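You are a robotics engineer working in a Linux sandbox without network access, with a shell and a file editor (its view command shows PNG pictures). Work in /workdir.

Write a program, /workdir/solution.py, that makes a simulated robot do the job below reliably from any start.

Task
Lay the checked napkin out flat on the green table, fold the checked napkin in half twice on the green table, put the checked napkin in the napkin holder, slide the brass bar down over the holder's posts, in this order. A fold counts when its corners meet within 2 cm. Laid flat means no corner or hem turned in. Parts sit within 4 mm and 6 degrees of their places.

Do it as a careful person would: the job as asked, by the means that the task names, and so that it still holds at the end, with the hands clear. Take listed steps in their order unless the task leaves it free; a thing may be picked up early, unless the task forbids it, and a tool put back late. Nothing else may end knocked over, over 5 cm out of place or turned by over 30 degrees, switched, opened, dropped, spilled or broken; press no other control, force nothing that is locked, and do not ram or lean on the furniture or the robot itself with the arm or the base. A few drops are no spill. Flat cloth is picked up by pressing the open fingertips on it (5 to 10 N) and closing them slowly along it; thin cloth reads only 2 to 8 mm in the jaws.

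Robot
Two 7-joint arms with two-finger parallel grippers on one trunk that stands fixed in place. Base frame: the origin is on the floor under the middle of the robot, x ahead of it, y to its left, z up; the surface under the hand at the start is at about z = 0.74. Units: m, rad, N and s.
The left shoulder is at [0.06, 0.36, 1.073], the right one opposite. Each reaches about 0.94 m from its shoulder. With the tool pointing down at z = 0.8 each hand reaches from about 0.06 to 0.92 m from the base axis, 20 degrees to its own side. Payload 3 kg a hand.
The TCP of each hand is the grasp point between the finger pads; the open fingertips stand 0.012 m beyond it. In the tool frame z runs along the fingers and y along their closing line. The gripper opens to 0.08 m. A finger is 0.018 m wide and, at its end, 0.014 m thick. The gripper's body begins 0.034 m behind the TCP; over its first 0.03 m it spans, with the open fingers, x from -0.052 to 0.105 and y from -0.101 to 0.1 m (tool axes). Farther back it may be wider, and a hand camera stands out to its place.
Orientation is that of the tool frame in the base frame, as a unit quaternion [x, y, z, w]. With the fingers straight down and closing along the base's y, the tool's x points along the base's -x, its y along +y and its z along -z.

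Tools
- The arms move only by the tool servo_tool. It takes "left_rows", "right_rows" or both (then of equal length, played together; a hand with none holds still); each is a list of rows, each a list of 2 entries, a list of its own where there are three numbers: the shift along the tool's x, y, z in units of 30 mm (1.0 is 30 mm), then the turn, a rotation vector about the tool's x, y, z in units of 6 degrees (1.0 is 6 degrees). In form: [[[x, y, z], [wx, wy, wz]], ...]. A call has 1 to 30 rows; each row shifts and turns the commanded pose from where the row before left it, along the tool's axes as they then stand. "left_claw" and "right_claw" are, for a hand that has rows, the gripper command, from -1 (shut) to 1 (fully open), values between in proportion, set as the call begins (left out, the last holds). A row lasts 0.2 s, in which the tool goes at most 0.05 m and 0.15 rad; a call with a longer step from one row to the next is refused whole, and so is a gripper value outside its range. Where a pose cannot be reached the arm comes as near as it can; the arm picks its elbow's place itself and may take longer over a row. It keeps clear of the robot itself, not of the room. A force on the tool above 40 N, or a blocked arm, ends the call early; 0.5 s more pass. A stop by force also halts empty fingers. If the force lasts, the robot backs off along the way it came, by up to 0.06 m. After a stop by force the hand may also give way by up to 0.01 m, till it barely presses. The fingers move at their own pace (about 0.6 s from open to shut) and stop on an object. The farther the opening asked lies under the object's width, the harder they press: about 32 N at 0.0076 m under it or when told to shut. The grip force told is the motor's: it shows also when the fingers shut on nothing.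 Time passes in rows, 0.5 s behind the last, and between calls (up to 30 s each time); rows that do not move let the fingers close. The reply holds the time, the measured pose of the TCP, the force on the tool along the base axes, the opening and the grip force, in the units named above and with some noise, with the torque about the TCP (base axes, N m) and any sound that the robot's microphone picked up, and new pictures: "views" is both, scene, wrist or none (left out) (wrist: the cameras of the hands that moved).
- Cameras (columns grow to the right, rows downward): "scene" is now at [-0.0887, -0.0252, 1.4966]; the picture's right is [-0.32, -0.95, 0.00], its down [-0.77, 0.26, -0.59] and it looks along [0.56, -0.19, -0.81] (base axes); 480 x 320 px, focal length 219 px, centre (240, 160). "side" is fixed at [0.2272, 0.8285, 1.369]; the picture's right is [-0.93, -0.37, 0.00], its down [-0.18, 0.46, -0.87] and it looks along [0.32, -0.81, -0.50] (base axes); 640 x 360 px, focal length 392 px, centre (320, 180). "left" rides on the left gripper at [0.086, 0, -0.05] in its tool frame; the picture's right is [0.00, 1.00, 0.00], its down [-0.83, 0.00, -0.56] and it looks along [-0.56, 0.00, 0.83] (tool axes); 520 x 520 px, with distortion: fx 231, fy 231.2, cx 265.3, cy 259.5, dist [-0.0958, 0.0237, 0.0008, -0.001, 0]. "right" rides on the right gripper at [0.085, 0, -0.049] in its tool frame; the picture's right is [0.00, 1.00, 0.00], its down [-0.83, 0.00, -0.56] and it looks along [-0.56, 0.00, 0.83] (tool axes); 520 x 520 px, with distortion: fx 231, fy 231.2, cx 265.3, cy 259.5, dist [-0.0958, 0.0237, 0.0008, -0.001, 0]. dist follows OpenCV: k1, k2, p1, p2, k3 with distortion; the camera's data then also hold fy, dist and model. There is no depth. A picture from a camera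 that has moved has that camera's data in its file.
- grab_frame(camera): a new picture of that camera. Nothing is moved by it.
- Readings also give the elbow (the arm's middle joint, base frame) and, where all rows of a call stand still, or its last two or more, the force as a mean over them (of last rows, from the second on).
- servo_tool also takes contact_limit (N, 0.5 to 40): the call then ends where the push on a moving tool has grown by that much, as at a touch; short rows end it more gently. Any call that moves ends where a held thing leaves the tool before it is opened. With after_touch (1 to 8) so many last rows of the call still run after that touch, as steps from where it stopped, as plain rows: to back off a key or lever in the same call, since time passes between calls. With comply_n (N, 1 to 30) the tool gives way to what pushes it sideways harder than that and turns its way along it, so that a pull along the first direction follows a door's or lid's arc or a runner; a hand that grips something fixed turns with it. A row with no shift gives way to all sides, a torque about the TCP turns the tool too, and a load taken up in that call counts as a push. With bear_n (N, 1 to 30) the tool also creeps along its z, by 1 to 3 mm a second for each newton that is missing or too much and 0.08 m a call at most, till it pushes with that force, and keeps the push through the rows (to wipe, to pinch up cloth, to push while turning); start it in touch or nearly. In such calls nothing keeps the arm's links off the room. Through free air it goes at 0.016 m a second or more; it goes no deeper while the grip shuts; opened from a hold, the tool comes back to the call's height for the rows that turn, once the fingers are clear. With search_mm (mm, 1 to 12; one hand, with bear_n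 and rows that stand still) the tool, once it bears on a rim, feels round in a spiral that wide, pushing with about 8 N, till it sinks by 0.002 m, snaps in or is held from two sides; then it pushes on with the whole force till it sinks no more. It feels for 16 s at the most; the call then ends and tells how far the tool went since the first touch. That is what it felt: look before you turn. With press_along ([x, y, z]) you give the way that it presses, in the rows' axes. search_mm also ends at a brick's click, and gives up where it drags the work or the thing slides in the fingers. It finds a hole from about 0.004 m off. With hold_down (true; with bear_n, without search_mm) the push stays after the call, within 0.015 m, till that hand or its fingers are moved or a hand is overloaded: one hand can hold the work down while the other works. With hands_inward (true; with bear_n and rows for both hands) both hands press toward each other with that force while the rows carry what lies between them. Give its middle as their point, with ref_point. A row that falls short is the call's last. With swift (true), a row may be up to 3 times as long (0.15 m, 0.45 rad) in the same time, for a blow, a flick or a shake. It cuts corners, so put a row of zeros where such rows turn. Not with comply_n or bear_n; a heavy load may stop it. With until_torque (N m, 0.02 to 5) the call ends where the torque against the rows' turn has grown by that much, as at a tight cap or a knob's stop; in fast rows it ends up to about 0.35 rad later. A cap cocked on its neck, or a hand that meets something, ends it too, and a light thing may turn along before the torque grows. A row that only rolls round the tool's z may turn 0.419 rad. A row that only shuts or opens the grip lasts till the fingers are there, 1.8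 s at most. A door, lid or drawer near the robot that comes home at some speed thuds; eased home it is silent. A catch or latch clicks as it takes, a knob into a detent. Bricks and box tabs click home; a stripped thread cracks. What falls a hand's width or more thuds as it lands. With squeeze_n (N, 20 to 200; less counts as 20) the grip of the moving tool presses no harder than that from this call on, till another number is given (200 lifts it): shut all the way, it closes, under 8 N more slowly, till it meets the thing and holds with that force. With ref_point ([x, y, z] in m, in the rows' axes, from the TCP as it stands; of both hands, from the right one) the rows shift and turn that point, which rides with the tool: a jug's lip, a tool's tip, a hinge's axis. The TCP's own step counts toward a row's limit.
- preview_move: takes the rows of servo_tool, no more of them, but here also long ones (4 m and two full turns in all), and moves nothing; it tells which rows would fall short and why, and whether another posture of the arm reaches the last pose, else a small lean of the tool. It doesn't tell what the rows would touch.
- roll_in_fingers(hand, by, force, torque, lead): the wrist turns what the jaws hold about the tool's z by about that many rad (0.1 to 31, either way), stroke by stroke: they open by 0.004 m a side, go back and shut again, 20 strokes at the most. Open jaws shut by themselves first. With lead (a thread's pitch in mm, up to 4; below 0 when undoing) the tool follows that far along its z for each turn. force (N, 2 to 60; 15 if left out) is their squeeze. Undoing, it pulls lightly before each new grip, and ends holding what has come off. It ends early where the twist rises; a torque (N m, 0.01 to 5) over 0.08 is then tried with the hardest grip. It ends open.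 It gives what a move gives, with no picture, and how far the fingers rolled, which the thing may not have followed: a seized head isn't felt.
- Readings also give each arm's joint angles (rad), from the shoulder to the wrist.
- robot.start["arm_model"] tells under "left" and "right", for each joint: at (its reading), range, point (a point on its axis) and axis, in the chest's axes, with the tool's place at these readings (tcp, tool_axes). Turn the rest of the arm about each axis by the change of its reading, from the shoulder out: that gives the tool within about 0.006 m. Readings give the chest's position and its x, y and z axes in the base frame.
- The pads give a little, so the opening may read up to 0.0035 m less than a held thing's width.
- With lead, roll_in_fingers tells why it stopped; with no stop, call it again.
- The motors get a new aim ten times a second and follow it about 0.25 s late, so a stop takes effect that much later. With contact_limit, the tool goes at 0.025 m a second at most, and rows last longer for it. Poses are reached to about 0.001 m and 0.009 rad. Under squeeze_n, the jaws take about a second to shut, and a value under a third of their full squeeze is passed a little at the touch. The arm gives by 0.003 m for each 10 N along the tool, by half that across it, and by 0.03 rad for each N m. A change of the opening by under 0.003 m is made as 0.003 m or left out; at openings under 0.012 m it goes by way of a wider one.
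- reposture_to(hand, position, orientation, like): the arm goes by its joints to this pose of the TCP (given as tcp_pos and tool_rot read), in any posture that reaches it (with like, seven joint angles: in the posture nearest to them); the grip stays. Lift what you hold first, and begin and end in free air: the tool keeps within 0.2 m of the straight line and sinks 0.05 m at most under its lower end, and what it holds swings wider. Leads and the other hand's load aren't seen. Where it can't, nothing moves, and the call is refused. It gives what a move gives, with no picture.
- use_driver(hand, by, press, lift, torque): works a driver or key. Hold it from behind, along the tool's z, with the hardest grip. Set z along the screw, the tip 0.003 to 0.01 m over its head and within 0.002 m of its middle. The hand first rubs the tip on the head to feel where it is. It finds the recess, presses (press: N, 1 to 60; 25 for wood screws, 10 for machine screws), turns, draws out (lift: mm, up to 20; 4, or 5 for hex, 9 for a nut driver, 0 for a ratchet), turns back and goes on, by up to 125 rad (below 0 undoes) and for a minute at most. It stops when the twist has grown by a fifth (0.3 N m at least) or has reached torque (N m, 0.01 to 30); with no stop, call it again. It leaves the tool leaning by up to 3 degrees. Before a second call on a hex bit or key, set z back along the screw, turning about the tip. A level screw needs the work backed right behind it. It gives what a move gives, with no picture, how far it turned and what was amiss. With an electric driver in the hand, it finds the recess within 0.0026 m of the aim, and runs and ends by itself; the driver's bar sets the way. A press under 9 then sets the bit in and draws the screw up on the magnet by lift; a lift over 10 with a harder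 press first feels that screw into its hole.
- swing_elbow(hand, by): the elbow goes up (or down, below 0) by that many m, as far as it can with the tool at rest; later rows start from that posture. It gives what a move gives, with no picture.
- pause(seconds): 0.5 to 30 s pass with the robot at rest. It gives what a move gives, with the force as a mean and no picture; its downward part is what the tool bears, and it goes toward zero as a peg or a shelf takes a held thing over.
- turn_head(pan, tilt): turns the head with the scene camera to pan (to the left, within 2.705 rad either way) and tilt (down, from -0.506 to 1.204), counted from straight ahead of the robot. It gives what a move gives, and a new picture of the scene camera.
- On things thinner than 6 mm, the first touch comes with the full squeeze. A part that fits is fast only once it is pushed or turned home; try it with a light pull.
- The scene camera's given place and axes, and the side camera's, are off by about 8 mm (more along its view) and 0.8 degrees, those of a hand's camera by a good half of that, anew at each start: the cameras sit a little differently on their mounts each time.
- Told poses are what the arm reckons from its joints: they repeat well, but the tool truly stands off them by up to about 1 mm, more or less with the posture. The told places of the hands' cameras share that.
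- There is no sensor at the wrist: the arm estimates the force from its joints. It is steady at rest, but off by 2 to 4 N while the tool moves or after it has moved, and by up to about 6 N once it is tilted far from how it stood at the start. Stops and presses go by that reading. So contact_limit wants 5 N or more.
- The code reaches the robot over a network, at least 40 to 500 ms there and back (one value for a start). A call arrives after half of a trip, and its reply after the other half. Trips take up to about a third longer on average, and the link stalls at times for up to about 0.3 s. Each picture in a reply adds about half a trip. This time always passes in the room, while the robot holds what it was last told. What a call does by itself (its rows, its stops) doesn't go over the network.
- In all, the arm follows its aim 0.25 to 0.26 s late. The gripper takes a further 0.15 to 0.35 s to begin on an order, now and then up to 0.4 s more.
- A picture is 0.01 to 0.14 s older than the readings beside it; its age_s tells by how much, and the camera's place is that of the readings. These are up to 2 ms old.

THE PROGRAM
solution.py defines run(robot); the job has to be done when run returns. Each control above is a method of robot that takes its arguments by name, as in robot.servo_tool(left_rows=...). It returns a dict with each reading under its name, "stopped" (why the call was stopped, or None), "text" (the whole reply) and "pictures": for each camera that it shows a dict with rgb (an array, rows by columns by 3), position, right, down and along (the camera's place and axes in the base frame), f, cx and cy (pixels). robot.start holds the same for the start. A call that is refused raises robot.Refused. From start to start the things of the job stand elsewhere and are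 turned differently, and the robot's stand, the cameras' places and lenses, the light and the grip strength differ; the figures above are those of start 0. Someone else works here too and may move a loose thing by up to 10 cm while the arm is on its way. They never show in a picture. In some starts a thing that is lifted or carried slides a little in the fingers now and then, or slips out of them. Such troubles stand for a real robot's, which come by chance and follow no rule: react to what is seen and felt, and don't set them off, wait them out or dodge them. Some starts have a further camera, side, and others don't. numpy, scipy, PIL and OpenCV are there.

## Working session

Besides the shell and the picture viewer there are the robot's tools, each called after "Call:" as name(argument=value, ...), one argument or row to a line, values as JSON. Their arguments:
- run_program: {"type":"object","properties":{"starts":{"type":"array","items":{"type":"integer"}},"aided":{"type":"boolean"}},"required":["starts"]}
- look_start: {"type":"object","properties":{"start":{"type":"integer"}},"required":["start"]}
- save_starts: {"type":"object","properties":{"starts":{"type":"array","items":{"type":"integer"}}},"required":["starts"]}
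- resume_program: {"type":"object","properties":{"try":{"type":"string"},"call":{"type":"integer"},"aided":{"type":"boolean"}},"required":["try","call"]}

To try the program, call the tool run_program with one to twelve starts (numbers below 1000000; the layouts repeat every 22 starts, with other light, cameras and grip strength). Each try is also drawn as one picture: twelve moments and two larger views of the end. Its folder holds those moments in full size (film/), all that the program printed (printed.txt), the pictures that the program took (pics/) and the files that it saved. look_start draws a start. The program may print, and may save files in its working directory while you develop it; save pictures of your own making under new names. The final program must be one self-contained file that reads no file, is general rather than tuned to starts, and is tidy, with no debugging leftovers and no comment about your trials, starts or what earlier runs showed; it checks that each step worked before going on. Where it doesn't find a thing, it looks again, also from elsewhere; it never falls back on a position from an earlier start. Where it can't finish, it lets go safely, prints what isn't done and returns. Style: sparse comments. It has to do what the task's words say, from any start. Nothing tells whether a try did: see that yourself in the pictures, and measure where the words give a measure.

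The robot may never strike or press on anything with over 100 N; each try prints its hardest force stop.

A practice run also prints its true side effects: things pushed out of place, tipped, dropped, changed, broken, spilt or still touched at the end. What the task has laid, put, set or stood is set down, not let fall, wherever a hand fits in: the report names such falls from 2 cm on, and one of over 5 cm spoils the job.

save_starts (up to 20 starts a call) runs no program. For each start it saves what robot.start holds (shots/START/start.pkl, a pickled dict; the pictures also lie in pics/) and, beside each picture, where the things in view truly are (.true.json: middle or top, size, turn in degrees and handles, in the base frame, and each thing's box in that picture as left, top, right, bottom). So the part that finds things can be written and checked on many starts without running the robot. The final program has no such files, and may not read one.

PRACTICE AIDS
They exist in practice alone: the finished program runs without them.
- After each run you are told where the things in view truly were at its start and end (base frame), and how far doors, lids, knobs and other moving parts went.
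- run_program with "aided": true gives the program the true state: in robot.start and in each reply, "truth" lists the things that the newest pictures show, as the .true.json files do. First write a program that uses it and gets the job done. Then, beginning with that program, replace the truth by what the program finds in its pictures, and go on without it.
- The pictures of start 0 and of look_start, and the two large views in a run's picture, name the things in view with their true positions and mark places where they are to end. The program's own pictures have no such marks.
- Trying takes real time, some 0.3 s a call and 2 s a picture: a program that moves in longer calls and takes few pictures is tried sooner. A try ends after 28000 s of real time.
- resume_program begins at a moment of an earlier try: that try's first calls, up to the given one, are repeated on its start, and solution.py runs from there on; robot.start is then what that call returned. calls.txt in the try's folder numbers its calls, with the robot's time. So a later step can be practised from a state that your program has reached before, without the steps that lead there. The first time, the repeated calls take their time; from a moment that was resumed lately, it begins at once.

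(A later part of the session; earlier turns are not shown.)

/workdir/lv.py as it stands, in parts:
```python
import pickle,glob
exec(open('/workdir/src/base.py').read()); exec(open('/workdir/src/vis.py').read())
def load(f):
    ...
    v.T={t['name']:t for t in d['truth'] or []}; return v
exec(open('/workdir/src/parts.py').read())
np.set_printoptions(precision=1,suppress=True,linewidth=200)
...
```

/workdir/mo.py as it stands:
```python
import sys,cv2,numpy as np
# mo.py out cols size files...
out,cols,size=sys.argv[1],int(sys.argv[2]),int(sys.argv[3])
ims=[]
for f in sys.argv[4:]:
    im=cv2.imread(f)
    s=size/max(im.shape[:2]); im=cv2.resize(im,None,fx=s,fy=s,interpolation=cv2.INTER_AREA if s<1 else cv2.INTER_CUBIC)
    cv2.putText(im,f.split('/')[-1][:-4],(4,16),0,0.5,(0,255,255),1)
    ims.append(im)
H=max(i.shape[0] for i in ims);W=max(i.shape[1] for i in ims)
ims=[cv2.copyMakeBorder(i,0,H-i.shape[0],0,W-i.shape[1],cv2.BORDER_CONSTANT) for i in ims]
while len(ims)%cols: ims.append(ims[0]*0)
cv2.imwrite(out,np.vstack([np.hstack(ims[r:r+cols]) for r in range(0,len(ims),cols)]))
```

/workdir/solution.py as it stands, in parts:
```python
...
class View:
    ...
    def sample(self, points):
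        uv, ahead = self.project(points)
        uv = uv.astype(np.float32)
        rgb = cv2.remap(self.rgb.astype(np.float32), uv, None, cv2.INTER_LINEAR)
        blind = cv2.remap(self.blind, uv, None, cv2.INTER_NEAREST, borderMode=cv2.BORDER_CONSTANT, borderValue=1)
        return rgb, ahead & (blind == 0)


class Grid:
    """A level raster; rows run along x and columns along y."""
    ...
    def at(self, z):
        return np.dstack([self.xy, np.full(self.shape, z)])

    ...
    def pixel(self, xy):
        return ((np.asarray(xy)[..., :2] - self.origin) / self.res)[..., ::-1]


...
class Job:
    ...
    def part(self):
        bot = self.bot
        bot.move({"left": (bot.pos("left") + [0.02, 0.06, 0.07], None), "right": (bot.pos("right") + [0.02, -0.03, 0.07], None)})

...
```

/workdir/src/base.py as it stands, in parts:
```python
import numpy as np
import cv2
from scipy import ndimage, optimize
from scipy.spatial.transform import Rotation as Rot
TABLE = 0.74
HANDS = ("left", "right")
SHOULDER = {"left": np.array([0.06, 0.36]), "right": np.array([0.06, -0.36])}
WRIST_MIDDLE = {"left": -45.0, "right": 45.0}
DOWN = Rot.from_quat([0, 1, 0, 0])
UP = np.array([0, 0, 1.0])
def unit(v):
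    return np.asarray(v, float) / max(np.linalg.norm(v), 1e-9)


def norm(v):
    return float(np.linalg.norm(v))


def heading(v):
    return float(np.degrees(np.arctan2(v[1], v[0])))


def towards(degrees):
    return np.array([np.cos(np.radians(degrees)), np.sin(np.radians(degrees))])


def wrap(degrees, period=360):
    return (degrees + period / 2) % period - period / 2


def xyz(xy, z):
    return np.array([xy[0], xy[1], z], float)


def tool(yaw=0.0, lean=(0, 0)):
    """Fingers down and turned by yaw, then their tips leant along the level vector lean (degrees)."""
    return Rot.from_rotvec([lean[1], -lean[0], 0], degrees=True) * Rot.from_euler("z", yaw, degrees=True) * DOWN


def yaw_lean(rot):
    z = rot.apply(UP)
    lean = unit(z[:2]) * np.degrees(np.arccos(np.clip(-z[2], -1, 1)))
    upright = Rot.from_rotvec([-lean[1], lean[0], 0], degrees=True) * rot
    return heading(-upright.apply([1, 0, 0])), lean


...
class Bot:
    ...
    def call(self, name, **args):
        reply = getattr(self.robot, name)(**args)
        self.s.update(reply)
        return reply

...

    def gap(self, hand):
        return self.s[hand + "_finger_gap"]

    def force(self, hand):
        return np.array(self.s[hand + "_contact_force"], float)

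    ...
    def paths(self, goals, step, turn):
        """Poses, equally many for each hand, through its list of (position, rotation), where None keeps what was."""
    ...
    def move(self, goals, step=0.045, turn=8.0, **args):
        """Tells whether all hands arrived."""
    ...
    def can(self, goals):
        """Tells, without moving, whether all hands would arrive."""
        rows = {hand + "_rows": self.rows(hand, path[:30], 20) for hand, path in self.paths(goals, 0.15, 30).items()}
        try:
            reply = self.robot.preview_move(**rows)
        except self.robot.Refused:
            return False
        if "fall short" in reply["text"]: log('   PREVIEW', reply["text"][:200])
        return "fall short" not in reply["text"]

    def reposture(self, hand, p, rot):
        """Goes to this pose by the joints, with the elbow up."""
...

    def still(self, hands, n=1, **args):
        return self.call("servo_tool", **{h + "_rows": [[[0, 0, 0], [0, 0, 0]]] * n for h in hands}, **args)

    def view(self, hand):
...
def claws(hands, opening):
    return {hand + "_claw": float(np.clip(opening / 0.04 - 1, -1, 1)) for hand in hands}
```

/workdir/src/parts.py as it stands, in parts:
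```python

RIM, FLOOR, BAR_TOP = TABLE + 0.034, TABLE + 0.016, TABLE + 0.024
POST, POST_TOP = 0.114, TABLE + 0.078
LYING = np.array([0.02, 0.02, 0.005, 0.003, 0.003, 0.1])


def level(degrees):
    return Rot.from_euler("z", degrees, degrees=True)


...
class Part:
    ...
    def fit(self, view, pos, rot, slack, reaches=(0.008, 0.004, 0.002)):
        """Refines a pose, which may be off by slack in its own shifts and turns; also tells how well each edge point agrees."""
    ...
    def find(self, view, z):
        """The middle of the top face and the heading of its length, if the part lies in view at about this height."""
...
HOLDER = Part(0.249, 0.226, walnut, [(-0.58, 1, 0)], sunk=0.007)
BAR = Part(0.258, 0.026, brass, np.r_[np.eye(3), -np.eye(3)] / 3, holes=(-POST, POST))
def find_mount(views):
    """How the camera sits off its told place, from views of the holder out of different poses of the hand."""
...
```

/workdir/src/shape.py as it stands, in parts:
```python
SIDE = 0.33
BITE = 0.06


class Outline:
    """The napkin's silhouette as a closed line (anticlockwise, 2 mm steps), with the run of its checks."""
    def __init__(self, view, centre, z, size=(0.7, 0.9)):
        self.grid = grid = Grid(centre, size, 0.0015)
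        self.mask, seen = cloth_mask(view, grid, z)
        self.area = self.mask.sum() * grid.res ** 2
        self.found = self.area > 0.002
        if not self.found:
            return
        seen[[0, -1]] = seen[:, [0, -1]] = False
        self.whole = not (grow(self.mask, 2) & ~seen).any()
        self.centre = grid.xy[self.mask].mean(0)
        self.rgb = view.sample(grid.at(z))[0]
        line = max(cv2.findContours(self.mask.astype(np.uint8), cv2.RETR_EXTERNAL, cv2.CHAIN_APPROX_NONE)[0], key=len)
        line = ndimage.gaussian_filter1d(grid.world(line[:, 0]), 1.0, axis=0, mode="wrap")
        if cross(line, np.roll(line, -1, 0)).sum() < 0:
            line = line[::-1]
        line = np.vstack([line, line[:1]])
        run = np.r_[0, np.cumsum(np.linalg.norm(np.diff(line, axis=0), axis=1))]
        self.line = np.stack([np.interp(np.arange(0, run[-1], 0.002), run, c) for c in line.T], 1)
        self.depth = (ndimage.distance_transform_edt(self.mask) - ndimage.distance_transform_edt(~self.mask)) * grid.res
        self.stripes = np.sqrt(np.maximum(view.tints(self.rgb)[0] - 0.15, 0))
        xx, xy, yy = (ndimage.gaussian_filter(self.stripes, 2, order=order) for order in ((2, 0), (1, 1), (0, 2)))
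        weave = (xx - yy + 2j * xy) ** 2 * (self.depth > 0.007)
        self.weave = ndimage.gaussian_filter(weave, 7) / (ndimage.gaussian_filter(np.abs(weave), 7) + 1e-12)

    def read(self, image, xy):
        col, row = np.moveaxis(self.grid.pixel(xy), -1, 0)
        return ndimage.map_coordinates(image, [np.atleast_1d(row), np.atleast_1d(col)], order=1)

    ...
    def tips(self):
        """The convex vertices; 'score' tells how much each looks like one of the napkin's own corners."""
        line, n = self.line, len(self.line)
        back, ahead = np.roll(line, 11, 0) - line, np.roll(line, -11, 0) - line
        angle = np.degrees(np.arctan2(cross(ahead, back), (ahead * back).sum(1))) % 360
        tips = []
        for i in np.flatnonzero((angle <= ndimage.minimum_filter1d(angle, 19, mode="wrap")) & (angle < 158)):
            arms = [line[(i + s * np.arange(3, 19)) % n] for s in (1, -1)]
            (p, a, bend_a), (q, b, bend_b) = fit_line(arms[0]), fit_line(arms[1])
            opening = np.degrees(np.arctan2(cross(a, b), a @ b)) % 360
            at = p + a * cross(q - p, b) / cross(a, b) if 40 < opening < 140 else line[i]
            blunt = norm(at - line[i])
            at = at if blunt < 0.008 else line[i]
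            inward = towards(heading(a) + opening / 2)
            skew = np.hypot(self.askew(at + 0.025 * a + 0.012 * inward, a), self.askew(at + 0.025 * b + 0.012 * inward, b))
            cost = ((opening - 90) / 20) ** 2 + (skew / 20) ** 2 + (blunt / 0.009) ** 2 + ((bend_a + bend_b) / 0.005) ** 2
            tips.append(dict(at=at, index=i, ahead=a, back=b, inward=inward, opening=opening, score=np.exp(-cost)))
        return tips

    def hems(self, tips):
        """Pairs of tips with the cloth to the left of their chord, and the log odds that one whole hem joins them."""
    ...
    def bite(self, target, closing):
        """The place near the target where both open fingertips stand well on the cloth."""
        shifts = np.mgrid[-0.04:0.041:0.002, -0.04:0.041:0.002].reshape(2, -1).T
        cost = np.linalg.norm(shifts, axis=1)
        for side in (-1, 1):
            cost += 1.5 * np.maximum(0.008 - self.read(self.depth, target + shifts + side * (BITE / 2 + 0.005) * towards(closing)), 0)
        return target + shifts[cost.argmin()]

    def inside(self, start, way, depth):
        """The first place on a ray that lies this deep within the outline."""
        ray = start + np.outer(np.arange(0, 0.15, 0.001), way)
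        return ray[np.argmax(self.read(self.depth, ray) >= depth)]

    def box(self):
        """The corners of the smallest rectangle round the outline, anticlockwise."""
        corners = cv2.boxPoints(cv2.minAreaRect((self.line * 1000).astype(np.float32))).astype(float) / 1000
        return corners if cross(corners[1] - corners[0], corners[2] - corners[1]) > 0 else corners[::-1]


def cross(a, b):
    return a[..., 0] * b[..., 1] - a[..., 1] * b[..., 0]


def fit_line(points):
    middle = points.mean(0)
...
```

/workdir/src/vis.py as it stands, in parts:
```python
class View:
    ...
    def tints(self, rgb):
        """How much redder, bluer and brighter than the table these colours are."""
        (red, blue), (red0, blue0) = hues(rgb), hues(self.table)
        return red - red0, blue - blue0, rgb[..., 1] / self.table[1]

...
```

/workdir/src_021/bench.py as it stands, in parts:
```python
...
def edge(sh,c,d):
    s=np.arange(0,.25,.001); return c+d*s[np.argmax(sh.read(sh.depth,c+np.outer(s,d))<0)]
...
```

View /workdir/v/a.png

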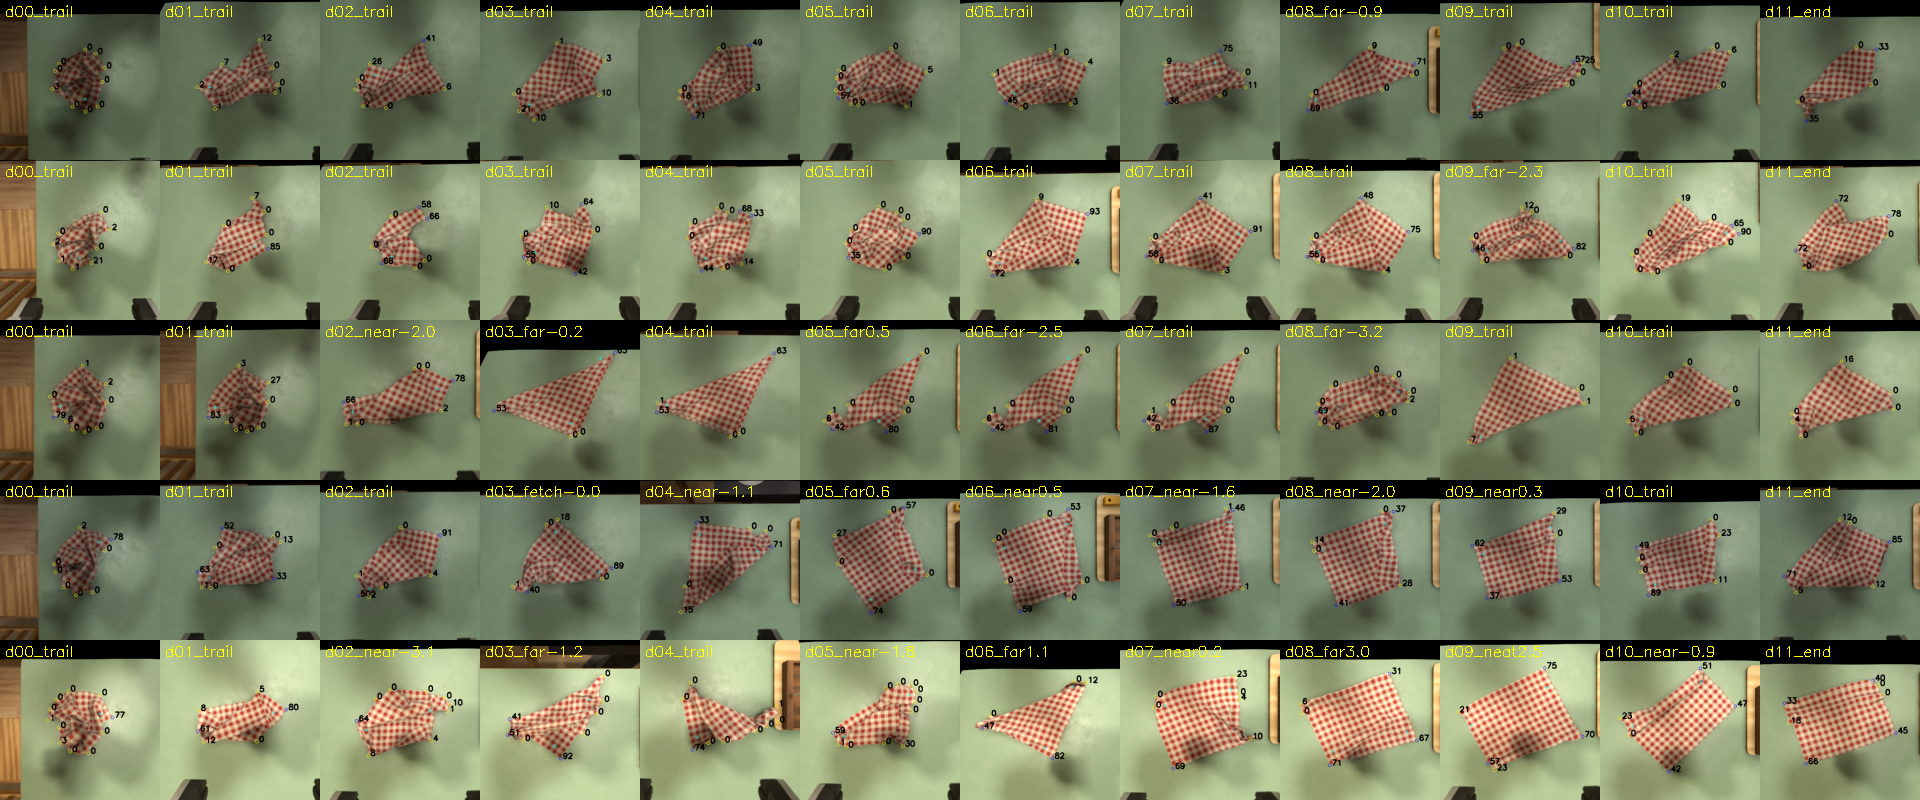

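```bash
cd /workdir; grep -l swift src/*.py; grep -h swift src/*.py | cut -c1-220; for r in 022 023 024; do echo "## $r"; tail -12 runs/${r}_start2/solution.py | cut -c1-200 | grep -A12 "^def run"; grep -E "===|flat\?|K call|track" runs/${r}_start2/log.txt | sed 's/\[\[.*\]\]//' | cut -c1-150; done; cat runs/02[01]_*/log.txt | grep 'passed its limit' | sed 's/.*limit at//' | cut -c1-8 | sort | uniq -c
```

```text
src/e15.py
src/e2.py
    b.call('servo_tool',swift=True,**rows); st(b,'shook %.2f'%amp); b.still(HANDS,5)
    b.move(right=[([0.5,-0.45,1.32],None),([0.5,-0.45,1.22],None)]*2,step=0.1,swift=True); log('shake')
## 022
def run(robot):
    j=setup(robot); b=j.bot
    for trials in ([(.02,0,8),(.03,0,8),(.04,0,8)],[(.02,3,8),(.03,3,8),(.04,3,8)]):
        sh=j.survey(); draw(sh,[],'pre'); K=corners(b)[:,:2]; c=K.mean(0)
        order=np.argsort([-norm(k-SHOULDER['right']) for k in K])
        for i,(d,tilt,press) in zip(order,trials):
            nip(j,K[i],unit(c-K[i]),d,tilt,press,'%d_%d_'%(d*1000,tilt))
    sh=j.survey(); draw(sh,[],'post')
     K call 8 real 427  0.81 top 0.766 
     K call 8 real 427  0.81 top 0.766 
     K call 46 real 486  0.86 top 0.764 
     K call 46 real 486  0.86 top 0.764 
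     K call 84 real 555  0.89 top 0.762 
## 023
def run(robot):
    j=setup(robot); b=j.bot
    sh=j.survey(); draw(sh,[],'pre')
    j.fold_once(sh)
    for press,lean,inset in ((10,15,.012),(20,15,.012),(30,15,.012),(30,0,.015),(12,20,.0)):
        sh,c,a,L=strip(j); k=corners(b)[:,:2]
        out=towards(heading(a)-90); e=k.mean(0)
        trial(j,e-inset*out,heading(a),-lean*out,press,'%d_%d_'%(press,lean))
    strip(j)
     K call 7 real 27  0.98 top 0.755 
     K call 29 real 94  0.5 top 0.762 
     K call 29 real 94  0.5 top 0.762 
     K call 30 real 94  0.5 top 0.762 
     K call 37 real 111  0.46 top 0.764 
     K call 41 real 120  0.48 top 0.764 
     K call 43 real 122  0.48 top 0.764 
     K call 43 real 122  0.48 top 0.764 
     K call 44 real 122  0.48 top 0.764 
     K call 54 real 152  0.44 top 0.768 
     K call 58 real 163  0.45 top 0.763 
     K call 60 real 166  0.45 top 0.763 
     K call 60 real 166  0.45 top 0.763 
     K call 61 real 166  0.45 top 0.763 
     K call 72 real 198  0.46 top 0.76 
     K call 76 real 204  0.46 top 0.76 
     K call 78 real 206  0.46 top 0.76 
     K call 78 real 206  0.46 top 0.76 
     K call 79 real 207  0.46 top 0.76 
     K call 91 real 238  0.43 top 0.773 
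     K call 95 real 259  0.46 top 0.763 
     K call 97 real 261  0.46 top 0.763 
     K call 97 real 261  0.46 top 0.763 
     K call 98 real 261  0.46 top 0.763 
     K call 108 real 271  0.46 top 0.763 
     K call 112 real 275  0.46 top 0.763 
     K call 114 real 277  0.46 top 0.763 
## 024
def run(robot):
    j=setup(robot); b=j.bot; track(j); SNAP[1]=False
    sh=see(j,'pre'); body=-1
    for inset,rel in ((.04,1),(.04,1),(.04,2),(.04,2),(.04,3),(.04,3)):
        if lay(j,sh,body,inset,rel):
            sh=see(j,'lay%d'%rel); drag(j,sh,body,.13)
        sh=see(j,'drag'); body=-body
track [ 0.293 -0.353] 0.46
     K call 7 real 10  0.98 top 0.755 
flat? [0.325 0.33  0.313 0.33 ] [0.47  0.447] 0.9960330578512396
=== LAY -1 0.04 1
     K call 9 real 11  0.98 top 0.755 
flat? [0.325 0.33  0.312 0.332] [0.471 0.447] 0.9961776859504131
=== LAY 1 0.04 1
     K call 27 real 73  0.8 top 0.769 
flat? [0.281 0.321 0.259 0.332] [0.425 0.423] 0.8229338842975206
     K call 35 real 90  0.98 top 0.749 
flat? [0.325 0.317 0.321 0.33 ] [0.462 0.453] 0.9959710743801653
=== LAY -1 0.04 2
     K call 55 real 160  0.84 top 0.768 
flat? [0.278 0.326 0.28  0.343] [0.437 0.433] 0.8775413223140496
     K call 62 real 173  0.98 top 0.751 
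flat? [0.322 0.326 0.318 0.324] [0.458 0.454] 1.001198347107438
=== LAY 1 0.04 2
     K call 82 real 235  0.85 top 0.773 
flat? [0.275 0.323 0.282 0.333] [0.42 0.44] 0.8777685950413223
     K call 89 real 248  0.98 top 0.752 
flat? [0.323 0.316 0.318 0.332] [0.454 0.457] 0.9970041322314048
=== LAY -1 0.04 3
     K call 106 real 307  0.85 top 0.757 
flat? [0.285 0.321 0.28  0.333] [0.429 0.435] 0.8738842975206611
     K call 113 real 321  0.91 top 0.756 
flat? [0.286 0.324 0.303 0.324] [0.439 0.437] 0.933285123966942
=== LAY 1 0.04 3
     K call 132 real 384  0.8 top 0.779 
flat? [0.257 0.319 0.277 0.331] [0.426 0.416] 0.8467768595041322
     K call 139 real 398  0.9 top 0.761 
flat? [0.282 0.319 0.285 0.333] [0.433 0.43 ] 0.9240702479338843
     23  40 N (t
      1  43 N (t
      1  46 N (t
      1  50 N (t
```

```bash
cd /workdir; grep -B3 -A3 'passed its limit' runs/020_*/log.txt | cut -c1-260 | head -40; python3 mo.py v/a.png 8 240 $(ls runs/02[234]_start2/d[0-9]*.png | head -32)
```

```text
runs/020_start16/log.txt-flat? [0.333 0.291] [0.015 0.027 0.139 0.004] 0.671
runs/020_start16/log.txt-pair {'odds': 0.7770863545906438, 'neat': False, 'ends': (array([ 0.594, -0.308]), array([ 0.423, -0.476])), 'body': 1.0, 'ready': False} [False, False]
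runs/020_start16/log.txt-pair {'odds': 0.21685054315379587, 'neat': False, 'ends': (array([ 0.423, -0.455]), array([ 0.584, -0.629])), 'body': 1.0, 'ready': False} [False, True]
runs/020_start16/log.txt:   !! 53 servo_tool 120.2 stopped in row 2 (right hand): the force on the tool passed its limit at 40 N (the readings are from after the stop); the commanded pose is now the measured one
runs/020_start16/log.txt:   !! 56 servo_tool 122.7 stopped in row 2 (right hand): the force on the tool passed its limit at 40 N (the readings are from after the stop); the commanded pose is now the measured one
runs/020_start16/log.txt:   !! 58 servo_tool 124.4 stopped in row 1 (right hand): the force on the tool passed its limit at 40 N (the readings are from after the stop); the commanded pose is now the measured one
runs/020_start16/log.txt:   !! 60 servo_tool 126.0 stopped in row 1 (right hand): the force on the tool passed its limit at 40 N (the readings are from after the stop); the commanded pose is now the measured one
runs/020_start16/log.txt-bear t126 | l [0.413 0.03  1.01 ] Fz0.1 g0.0798 0.2 q3,7=0.6,-1.1 | r [ 0.424 -0.453  0.754] Fz1.7 g0.06 0.4 q3,7=-0.0,0.4
runs/020_start16/log.txt:   !! 61 servo_tool 128.5 stopped in row 1 (right hand): the force on the tool passed its limit at 40 N (the readings are from after the stop); the commanded pose is now the measured one
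runs/020_start16/log.txt-   again
runs/020_start16/log.txt-shut t129 | l [0.413 0.03  1.01 ] Fz-0.5 g0.0798 0.1 q3,7=0.6,-1.1 | r [ 0.423 -0.453  0.754] Fz3.2 g0.002 10.7 q3,7=-0.0,0.4
runs/020_start16/log.txt-lift t131 | l [0.413 0.03  1.01 ] Fz-1.2 g0.0798 0.0 q3,7=0.6,-1.1 | r [ 0.424 -0.453  0.784] Fz-0.6 g0.002 10.8 q3,7=-0.1,0.4
runs/020_start16/log.txt-   !! 67 servo_tool 141.6 right hand out of reach, approached as far as the arm can: row 2 (row 2: joint 4 at its end (1 is at the shoulder); short by 0.03 m and 0.0 rad)
runs/020_start16/log.txt-REPOSTURE right False
runs/020_start16/log.txt:   !! 68 reposture_to 144.1 stopped (right hand): the force on the tool passed its limit at 50 N (the readings are from after the stop); the commanded pose is now the measured one
runs/020_start16/log.txt-REPOSTURE right True
runs/020_start16/log.txt-     K call 72 real 285 [[0.524, -0.543, 0.741], [0.402, -0.613, 0.741], [0.295, -0.304, 0.741], [0.586, -0.296, 0.741]] 0.66 top 0.777 
runs/020_start16/log.txt-SURVEY 4 area 0.684
--
runs/020_start18/log.txt-flat? [0.396 0.249] [0.002 0.003 0.114 0.136] 0.598
runs/020_start18/log.txt-pair {'odds': -0.2136444648329896, 'neat': False, 'ends': (array([ 0.314, -0.325]), array([ 0.549, -0.471])), 'body': -1.0, 'ready': True} [True, True]
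runs/020_start18/log.txt-bear t136 | l [ 0.351 -0.323  0.754] Fz6.3 g0.06 0.1 q3,7=-0.1,0.8 | r [ 0.551 -0.473  0.755] Fz7.0 g0.06 0.0 q3,7=0.1,-2.9
runs/020_start18/log.txt:   !! 60 servo_tool 137.7 stopped in row 1 (left hand): the force on the tool passed its limit at 40 N (the readings are from after the stop); the commanded pose is now the measured one
runs/020_start18/log.txt-   again
runs/020_start18/log.txt-shut t139 | l [ 0.351 -0.324  0.754] Fz4.8 g0.0025 7.6 q3,7=-0.1,0.8 | r [ 0.552 -0.474  0.755] Fz6.7 g0.0029 4.5 q3,7=0.1,-2.9
runs/020_start18/log.txt-lift t141 | l [ 0.352 -0.324  0.78 ] Fz-2.0 g0.0025 7.3 q3,7=-0.1,0.8 | r [ 0.551 -0.473  0.782] Fz-0.6 g0.0022 41.8 q3,7=0.1,-2.9
--
runs/020_start5/log.txt-SURVEY 4 area 0.536
runs/020_start5/log.txt-flat? [0.326 0.283] [0.013 0.003 0.168 0.019] 0.634
runs/020_start5/log.txt-pair {'odds': -1.0593629806209754, 'neat': False, 'ends': (array([ 0.382, -0.327]), array([ 0.31 , -0.545])), 'body': 1.0, 'ready': True} [True, True]
runs/020_start5/log.txt:   !! 66 servo_tool 134.8 stopped in row 2 (right hand): the force on the tool passed its limit at 40 N (the readings are from after the stop); the commanded pose is now the measured one
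runs/020_start5/log.txt:   !! 68 servo_tool 137.1 stopped in row 2 (right hand): the force on the tool passed its limit at 40 N (the readings are from after the stop); the commanded pose is now the measured one
runs/020_start5/log.txt:   !! 70 servo_tool 139.4 stopped in row 2 (right hand): the force on the tool passed its limit at 40 N (the readings are from after the stop); the commanded pose is now the measured one
runs/020_start5/log.txt-bear t140 | l [ 0.37  -0.336  0.755] Fz3.5 g0.0602 0.9 q3,7=0.2,-0.9 | r [ 0.31  -0.549  0.757] Fz1.8 g0.0601 0.1 q3,7=-0.6,-3.0
runs/020_start5/log.txt:   !! 72 servo_tool 140.9 stopped in row 1 (right hand): the force on the tool passed its limit at 40 N (the readings are from after the stop); the commanded pose is now the measured one
runs/020_start5/log.txt-   again
runs/020_start5/log.txt-shut t146 | l [ 0.37  -0.338  0.755] Fz10.4 g0.0113 34.5 q3,7=0.2,-0.9 | r [ 0.31  -0.549  0.756] Fz1.5 g0.0035 8.5 q3,7=-0.6,-3.0
runs/020_start5/log.txt:   !! 74 servo_tool 147.1 stopped in row 1 (right hand): the force on the tool passed its limit at 40 N (the readings are from after the stop); the commanded pose is now the measured one
runs/020_start5/log.txt-lift t147 | l [ 0.371 -0.337  0.755] Fz-0.4 g0.0113 34.0 q3,7=0.2,-0.9 | r [ 0.31  -0.549  0.757] Fz1.2 g0.0035 8.0 q3,7=-0.6,-3.0
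runs/020_start5/log.txt-up t151 | l [ 0.468 -0.301  1.093] Fz0.4 g0.0025 33.5 q3,7=0.0,-0.3 | r [ 0.542 -0.51   1.092] Fz0.0 g0.0034 8.1 q3,7=-0.7,-2.3
```

View /workdir/v/a.png

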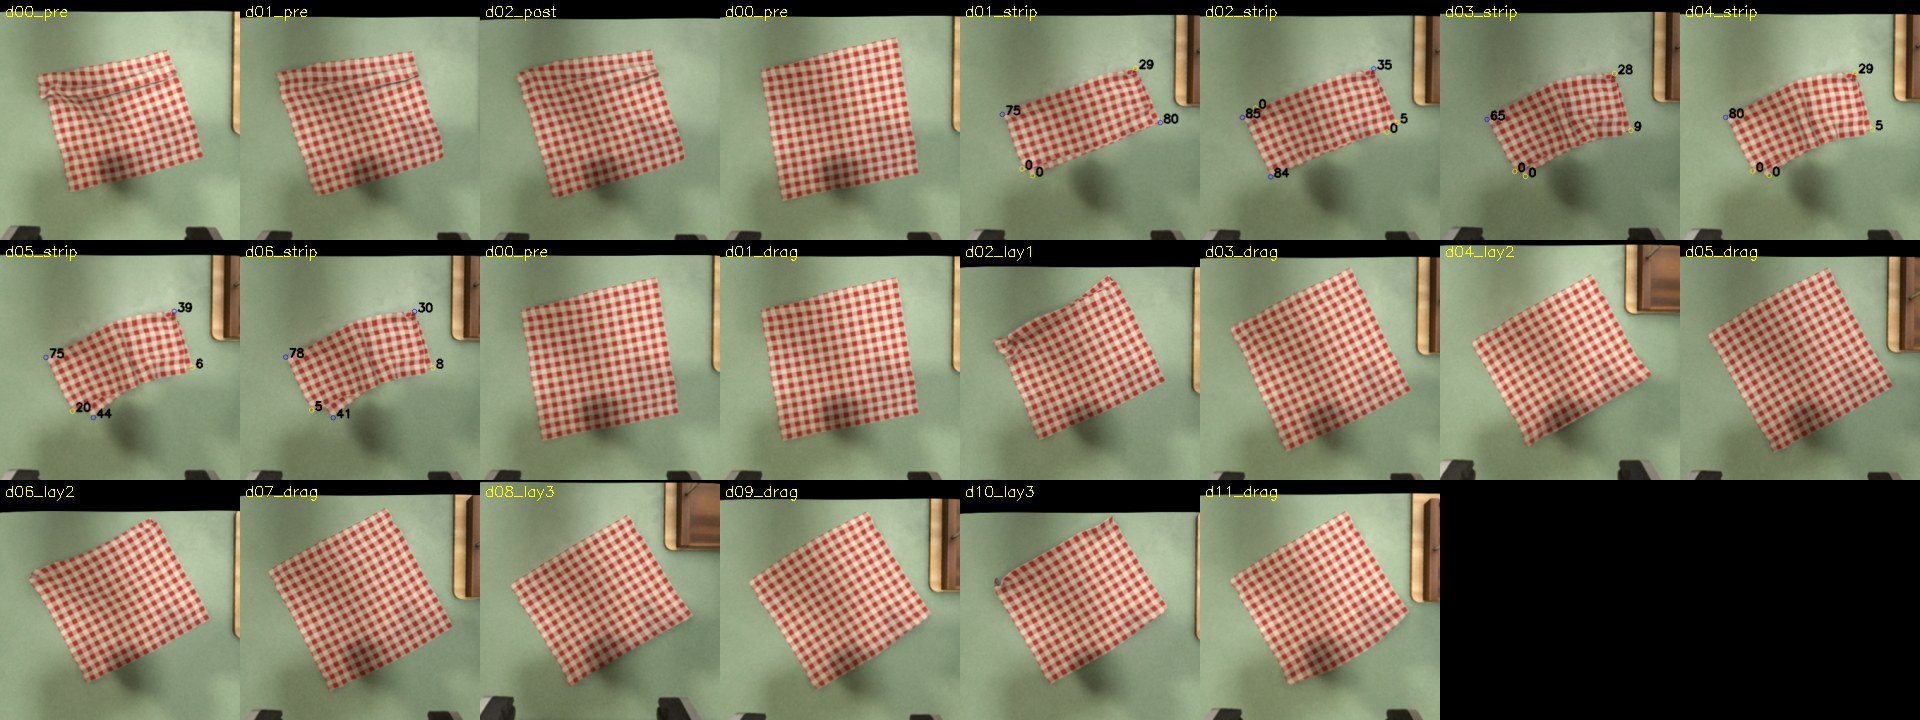

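```bash
cd /workdir; grep -E "ALL4|===|!!" runs/041_start2/log.txt | cut -c1-200; ls runs/041_start2/pics | tail -6; cat runs/041_start2/pics/$(ls runs/041_start2/pics | grep json | grep -v true | tail -1) | tr -d '\n ' | cut -c1-700; echo; grep -c '!!' runs/024_start2/log.txt; grep '!!' runs/024_start2/log.txt | grep -v "by as much" | cut -c1-200; tail -12 runs/038_start2/solution.py | cut -c1-220; grep -E "SLIP (lift|laid|bear)|===|GAPS" runs/03[678]_start2/log.txt | cut -c1-220 | tail -22
```

```text
=== VARIANT hang(j,*plough(j,sh,.055),end=-.055)
=== STOW True [array([ 0.44 , -0.319]), array([ 0.504, -0.432])] 0.12990549729549294
   ALL4 bear [-7. -5.  0.] [21.  6.  0.] [ 4.  0. 14.] max 30 top 0.762 | F12 g0.0584 0 | F9 g0.0588 0
   ALL4 shut [-7. -6.  0.] [19.  5.  0.] [-0. -1. 14.] max 28 top 0.775 | F10 g0.0035 43 | F11 g0.0038 43
   ALL4 over [ 2. -2. -8.] [ 11.  10. -15.] [25.  6.  6.] max 26 top 1.017 | F3 g0.0035 43 | F2 g0.0038 43
   ALL4 laid [-4. -4. -1.] [19. 10. -1.] [ 2.  3. 13.] max 27 top 0.804 | F3 g0.0035 43 | F2 g0.0038 43
   ALL4 end [-4. -4.  0.] [19. 10.  0.] [ 3.  4. 14.] max 27 top 0.782 | F3 g0.0801 0 | F1 g0.0801 0
431_left.json
431_left.png
439_right.json
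439_right.png
440_right.json
440_right.png
{"position":[0.4417,-0.0184,1.0421],"right":[0.0017,1.0,-0.0023],"down":[0.9511,-0.001,0.3089],"along":[0.3089,-0.0027,-0.9511],"f":231.0,"cx":265.3,"cy":259.5,"fy":231.2,"dist":[-0.0958,0.0237,0.0008,-0.001,0],"model":"radial","age_s":0.031}

7
   !! 51 servo_tool 381.4 right hand out of reach, approached as far as the arm can: row 3 (row 3: the arm is stretched; short by 0.027 m and 0.0 rad)
   !! 103 servo_tool 508.7 right hand out of reach, approached as far as the arm can: row 3 (row 3: the arm is stretched; short by 0.027 m and 0.0 rad)
    for o in plan:
        if o=='s': snap(b,['left'],'%.3f'%b.gap('left')); continue
        if o=='b': bear(j,press); continue
        if isinstance(o,tuple): b.move({h:(b.pos(h)+o[0]*UP,None) for h in HANDS},step=.003); slip(b,'rise'); continue
        b.still(HANDS,1,**claws(HANDS,o))
        if o<.045: slip(b,'o%.3f'%o)
    b.move({h:(b.pos(h)+.03*UP,None) for h in HANDS},step=.01); slip(b,'lift'); snap(b,['left'],'lift')
    lay_fold(j,ends[0],.045)
def run(robot):
    j=setup(robot); b=j.bot; track(j); SNAP[1]=False
    sh=see(j,'pre')
    fold2(j,sh,inl=.02,inr=.014,press=dict(left=20,right=12),plan=(.065,.05,.04,.03,'s',.024,.018,'s',.013,'s',0,'s')); sh=see(j,'b')
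runs/036_start2/log.txt:   GAPS  {(1, 0): [8.0, -1.0, 0.0], (3, 2): [-7.0, -3.0, 11.0]} top 0.754
runs/036_start2/log.txt:=== FOLD2 True [array([ 0.525, -0.283]), array([ 0.592, -0.397])] 0.13220877507323422
runs/036_start2/log.txt:   SLIP bear [-8.  1.  0.] [-7. -3. 11.] [-327.   -0.    0.] | F14 g0.0448 0 | F10 g0.0448 0
runs/036_start2/log.txt:   SLIP lift [ 9. -9.  0.] [-17. -10.  12.] [-305.    2.    0.] | F4 g0.0021 10 | F1 g0.0035 15
runs/036_start2/log.txt:   SLIP laid [-49. -78.   4.] [-31. -51.   3.] [ 7. 14. -8.] | F4 g0.0021 9 | F2 g0.0038 15
runs/036_start2/log.txt:   GAPS  {(1, 0): [49.0, 78.0, -3.0], (2, 0): [42.0, 63.0, 5.0], (2, 1): [-6.0, -15.0, 8.0], (3, 0): [9.0, 10.0, 8.0], (3, 1): [-39.0, -68.0, 11.0], (3, 2): [-33.0, -53.0, 3.0]} top 0.77
runs/037_start2/log.txt:   GAPS  {(1, 0): [8.0, -1.0, 0.0], (3, 2): [-7.0, -3.0, 11.0]} top 0.754
runs/037_start2/log.txt:=== FOLD2 True [array([ 0.527, -0.285]), array([ 0.592, -0.397])] 0.13032304754874213
runs/037_start2/log.txt:   SLIP bear [-8.  2.  0.] [-7. -3. 11.] [-327.   -0.    0.] | F12 g0.0798 0 | F10 g0.0798 0
runs/037_start2/log.txt:   SLIP lift [ 7. -9.  1.] [-19.  -4.  12.] [-269.   18.    0.] | F2 g0.0032 18 | F-1 g0.0032 19
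runs/037_start2/log.txt:   SLIP laid [-19. -19.   3.] [-20.  -8.  11.] [ 3. 34.  0.] | F2 g0.0032 19 | F1 g0.0024 43
runs/037_start2/log.txt:   GAPS  {(1, 0): [19.0, 19.0, -3.0], (2, 0): [16.0, -15.0, -3.0], (2, 1): [-3.0, -34.0, 0.0], (3, 0): [-3.0, -24.0, 8.0], (3, 1): [-23.0, -43.0, 11.0], (3, 2): [-19.0, -9.0, 11.0]} top 0.76
runs/038_start2/log.txt:   GAPS  {(1, 0): [8.0, -1.0, 0.0], (3, 2): [-7.0, -3.0, 11.0]} top 0.754
runs/038_start2/log.txt:=== FOLD2 True [array([ 0.527, -0.285]), array([ 0.593, -0.398])] 0.13130915870794388
runs/038_start2/log.txt:   SLIP bear [-8.  2.  0.] [-7. -3. 11.] [-327.   -0.    0.] | F16 g0.0798 0 | F13 g0.0798 0
runs/038_start2/log.txt:   SLIP lift [-2. -1.  0.] [-15.  -3.  11.] [-266.   -7.    0.] | F3 g0.0035 7 | F0 g0.0035 43
runs/038_start2/log.txt:   SLIP laid [-7. -5.  0.] [-16.  -6.  14.] [-21.  -6.   0.] | F4 g0.0035 7 | F2 g0.0035 42
runs/038_start2/log.txt:   GAPS  {(1, 0): [7.0, 5.0, 0.0], (2, 0): [28.0, 12.0, 0.0], (2, 1): [21.0, 6.0, 0.0], (3, 0): [12.0, 6.0, 14.0], (3, 1): [4.0, 0.0, 14.0], (3, 2): [-16.0, -6.0, 14.0]} top 0.763
```

```bash
cd /workdir; cp -r src src_044; mkdir -p old; mv src/e*.py src/bench.py old/
python3 - <<'E'
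import re
p='/workdir/src/base.py'; s=open(p).read()
s=s.replace('''        if "fall short" in reply["text"]: log('   PREVIEW', reply["text"][:200])\n''','''        if "fall short" in reply["text"]: log('   PREVIEW', reply["text"][:130])  #dev\n''')
s=s.replace('''SHOULDER = {"left": np.array([0.06, 0.36]), "right": np.array([0.06, -0.36])}
''','''SHOULDER = {"left": np.array([0.06, 0.36]), "right": np.array([0.06, -0.36])}
SHOULDER_HEIGHT = 1.073
''')
s=s.replace('''def xyz(xy, z):''','''def left_of(v):
    return np.array([-v[1], v[0]])


def cross(a, b):
    return a[..., 0] * b[..., 1] - a[..., 1] * b[..., 0]


def xyz(xy, z):''')
s=s.replace('''    def gap(self, hand):''','''    def tips(self, hand):
        return self.pos(hand) + self.rot(hand).apply(0.012 * UP)

    def gap(self, hand):''')
s=s.replace('''    def still(self, hands, n=1, **args):
        return self.call("servo_tool", **{h + "_rows": [[[0, 0, 0], [0, 0, 0]]] * n for h in hands}, **args)
''','''    def shift(self, hands, *shifts, **args):
        """Moves the hands alike through these shifts from where they are."""
        return self.move({hand: [(self.pos(hand) + shift, None) for shift in shifts] for hand in hands}, **args)

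    def jaws(self, hands, opening):
        return self.call("servo_tool", **{hand + "_rows": [[[0, 0, 0], [0, 0, 0]]] for hand in hands}, **claws(hands, opening))
''')
open(p,'w').write(s)

p='/workdir/src/shape.py'; s=open(p).read()
s=s.replace('''def cross(a, b):
    return a[..., 0] * b[..., 1] - a[..., 1] * b[..., 0]


''','')
s=s.replace('''BITE = 0.06
''','''CHECK = SIDE / 28
BITE = 0.06
''')
s=s.replace('''        self.found = self.area > 0.002
''','''        self.share = self.area / SIDE ** 2
        self.found = self.share > 0.02
''')
s=s.replace('''    def box(self):''','''    def halfway(self, a, b):
        """The place between two hems that has equally many checks to either side, and the number of all these checks."""
        along, run = unit(b - a), np.arange(0, norm(b - a), 0.001)
        band = a + run[:, None, None] * along + np.linspace(-CHECK, CHECK, 12)[:, None] * left_of(along)
        profile = self.read(self.stripes, band).mean(1)
        wave = (profile - ndimage.gaussian_filter1d(profile, 15)) * np.exp(-1j * np.pi * run / CHECK)
        count = np.unwrap(np.angle(ndimage.gaussian_filter1d(wave, 14, mode="constant"))) / np.pi + run / CHECK + 0.5
        return a + along * np.interp(round((count[0] + count[-1]) / 2), count, run), count[-1] - count[0]

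    def corners(self, first):
        """The outline's four outermost places, anticlockwise from the one that lies most in the direction first."""
        box = np.roll(self.box(), -np.argmax(self.box() @ first), 0)
        return np.array([self.line[np.argmax(self.line @ (box[i] - box[i - 2]))] for i in range(4)])

    def sides(self):
        box = self.box()
        return sorted((box[1] - box[0], box[2] - box[1]), key=norm)

    def box(self):''')
s=s.replace('''        """The first place on a ray that lies this deep within the outline."""
        ray = start + np.outer(np.arange(0, 0.15, 0.001), way)
''','''        """The first place that lies this deep within the outline, on a ray that begins a little before start."""
        ray = start + np.outer(np.arange(-0.04, 0.12, 0.001), way)
''')
s=s.replace('inward=inward, opening=opening, score','inward=inward, opening=opening, blunt=blunt, score')
open(p,'w').write(s)
E
cat > src/hands.py <<'E'


def comfortable(hand, p, yaw):
    """The yaw nearest to this one that leaves the last joint some room at p."""
    middle = heading(p[:2] - SHOULDER[hand]) + WRIST_MIDDLE[hand]
    return middle + float(np.clip(wrap(yaw - middle), -138, 138))


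def either_way(hand, p, closing):
    """Of the two yaws that close the jaws along this heading, the one that is easier on the wrist."""
    middle = heading(p[:2] - SHOULDER[hand]) + WRIST_MIDDLE[hand]
    return middle + wrap(closing - 90 - middle, 180)


def stance(hand, p, yaw, partner=None):
    """The rotation at p with this yaw. The wrist leans away from a partner hand, and as far as the arm's span asks."""
    wanted = 0 if partner is None else 17 * np.sign((partner[:2] - p[:2]) @ towards(yaw))
    degrees = np.array(sorted(range(-50, 51), key=abs))
    leans = np.r_[np.outer(wanted + degrees[:55], towards(yaw)), np.outer(degrees, unit(p[:2] - SHOULDER[hand]))]
    angles = np.radians(np.linalg.norm(leans, axis=1))
    fingers = np.c_[np.radians(leans) * np.sinc(angles / np.pi)[:, None], -np.cos(angles)]
    shoulder = xyz(SHOULDER[hand], SHOULDER_HEIGHT) - p
    spans = np.hypot(np.linalg.norm(np.cross(fingers, shoulder), axis=1) - 0.088, fingers @ shoulder + 0.207)
    possible = (spans > 0.245) & (spans < 0.686)
    return tool(yaw, leans[possible.argmax() if possible.any() else -1])


def tip_at(xy, z, rot):
    """The TCP's place when the middle of the fingertips' lowest edge is at this place."""
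    along, side = rot.apply(UP), rot.apply([1, 0, 0])
    return xyz(xy, z) - 0.012 * along + UP * 0.009 * abs(side[2])
E
cat > src/station.py <<'E'


# The napkin is laid along a track beside the holder, where both hands reach: U runs along it and W from left to right.
ACROSS = -60.0
U, W = towards(ACROSS + 90), towards(ACROSS)
PARKED = np.array([0.42, 0.35, TABLE + 0.27])
CAMERA = np.array([0.086, 0, -0.05])


class Failed(Exception):
    pass


class Station:
    """The robot at the table: finds the things there and gets the hands about."""

    def __init__(self, robot):
        self.bot = Bot(robot)
        self.holder = self.bar = None
        self.napkin = np.array([0.55, -0.6])

    def arcs(self, goals):
        """Ways up, across and down to the goals."""
        ways = {}
        for hand, (p, rot) in goals.items():
            here, top = self.bot.pos(hand), TABLE + 0.13
            out = here[:2] - SHOULDER[hand]
            ways[hand] = [(xyz(SHOULDER[hand] + unit(out) * max(norm(out), 0.37), max(here[2], top)), None),
                          (xyz(p, max(p[2], top)), rot), (p, rot)]
        return ways

    def go(self, goals):
        """Takes empty hands to poses in free air, and untwists the arms where that is needed."""
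        bot = self.bot
        bot.move(self.arcs(goals), **claws(goals, 0.08))
        for hand, (p, rot) in goals.items():
            if norm(bot.pos(hand) - p) > 0.015:
                bot.move(self.arcs({hand: (p, rot)}))
            if norm(bot.pos(hand) - p) > 0.015 or abs(bot.s[hand + "_joint angles"][2]) > 0.7:
                log('REPOSTURE', hand, bot.pos(hand), p)  #dev
                bot.reposture(hand, p, rot)

    def look(self, xy, height, yaw=0):
        """A picture by the right hand's camera from above this place, with the left hand out of the way."""
        rot = tool(yaw, -16 * towards(yaw))
        goals = {"left": (PARKED, tool(ACROSS)), "right": (xyz(xy, TABLE + height) - rot.apply(CAMERA), rot)}
        if norm(self.bot.pos("left") - PARKED) < 0.015:
            del goals["left"]
        self.go(goals)
        return self.bot.view("right")

    def overhead(self, xy):
        """The place nearest to xy over which the right camera can stand."""
        out = xy - SHOULDER["right"]
        return SHOULDER["right"] + unit(out) * np.clip(norm(out), 0.32, 0.66)

    def locate(self, name, part, places, levels, height):
        """Looks from one place after the other until the part shows, and then measures it from straight above."""
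        for xy in places:
            for _ in range(3):
                view = self.look(self.overhead(xy), height)
                pose = next(filter(None, (part.find(view, z) for z in levels)), None)
                if not pose:
                    break
                if norm(self.overhead(pose[0][:2]) - self.overhead(xy)) < 0.02:
                    log('FOUND', name, pose, miss(self.bot, name, pose))  #dev
                    return pose
                xy = pose[0][:2]
        raise Failed(f"the {name} was not found")

    def find_holder(self):
        places = [self.holder[0][:2]] if self.holder else []
        places += [np.array(xy) for xy in ((0.45, -0.05), (0.6, -0.1), (0.45, 0.15), (0.45, -0.3), (0.6, -0.4), (0.5, -0.65))]
        self.holder = self.locate("napkin holder", HOLDER, places, (RIM,), 0.32)

    def find_bar(self):
        places = [self.bar[0][:2]] if self.bar else []
        places += [self.in_holder(x, y) for x, y in ((-0.16, 0), (0, 0), (-0.1, -0.2), (-0.1, 0.15), (0.15, 0), (0.1, -0.25))]
        self.bar = self.locate("brass bar", BAR, places, (BAR_TOP, SEATED, SEATED + 0.025), 0.27)

    def find_layout(self):
        self.go({"left": (PARKED, tool(ACROSS))})
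        self.find_holder()
        poses = ((0.05, 0.06, 0.34, 0), (-0.05, 0.05, 0.27, 170), (0.04, -0.07, 0.35, 90), (-0.06, -0.05, 0.28, 0))
        mount = find_mount([self.look(self.in_holder(x, y), height, yaw) for x, y, height, yaw in poses])
        log('MOUNT', mount)  #dev
        if mount is not None:
            self.bot.mount["right"] = mount
        self.find_holder()
        self.find_bar()
        beside = self.in_holder(0, -0.3)
        self.front = table_front(self.look(self.overhead(beside - [0.1, 0]), 0.38), beside)
        passing = self.holder[0][:2] + 0.214 * W
        self.near = passing + U * (max(0.293, self.front + 0.028) - passing[0]) / U[0]
        log('LAYOUT', self.front, self.near)  #dev

    def in_holder(self, x, y):
        """A place by the holder's own axes: its posts stand on y."""
        pos, angle = self.holder
        return pos[:2] + x * towards(angle - 90) + y * towards(angle)

    def track(self, along, across):
        return self.near + along * U + across * W

    def surface(self, xy):
        pos, angle = self.holder
        return FLOOR if abs(level(-angle).apply(xyz(xy, RIM) - pos)).max() < INSIDE else TABLE

    def survey(self):
        """The napkin's outline."""
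        others = [self.track(0.2, 0.15), self.track(0.1, 0.45), self.holder[0][:2], self.track(0.5, 0.3), self.track(0.5, -0.1)]
        for xy in [self.napkin] + others:
            for height in (0.38, 0.42, 0.5):
                shape = Outline(self.look(self.overhead(xy), height), self.overhead(xy), self.surface(xy) + 0.002)
                if not shape.found:
                    break
                xy = self.napkin = shape.centre
                if shape.whole or height == 0.5:
                    corners(self.bot)  #dev
                    return shape
        raise Failed("the napkin was not found")

    def is_clear(self, poses):
        """Tells whether a gripper in these poses keeps off the holder, its board and the bar."""
        spans = [((x, -0.12, RIM - 0.007), (x, 0.12, RIM - 0.007)) for x in (-0.113, -INSIDE, INSIDE, 0.113)]
        for side in (-1, 1):
            spans += [((-0.113, side * y, RIM), (0.113, side * y, RIM)) for y in (INSIDE, 0.125)]
            spans += [((0, side * POST, RIM), (0, side * POST, POST_TOP)), ((-0.19, side * 0.15, BOARD), (0.118, side * 0.15, BOARD))]
        points = [np.linspace(*(xyz(self.in_holder(x, y), z) for x, y, z in span), 20) for span in spans]
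        points = np.vstack(points + [self.bar[0] + np.outer(np.linspace(-0.135, 0.135, 20), xyz(towards(self.bar[1]), 0))])
        for p, rot in poses:
            x, y, z = rot.inv().apply(points - p).T
            body = (z < -0.029) & (((abs(x + 0.008) < 0.05) & (abs(y) < 0.106)) | ((x > 0) & (x < 0.111) & (abs(y) < 0.022)))
            if (body | ((z < 0.016) & (abs(x) < 0.016) & (abs(y) < 0.058))).any():
                return False
        return True

    def fits(self, ways):
        """Tells whether the arms can go these ways without meeting anything."""
        return all(map(self.is_clear, self.bot.paths(ways, 0.012, 8).values())) and self.bot.can(ways)


def table_front(view, xy):
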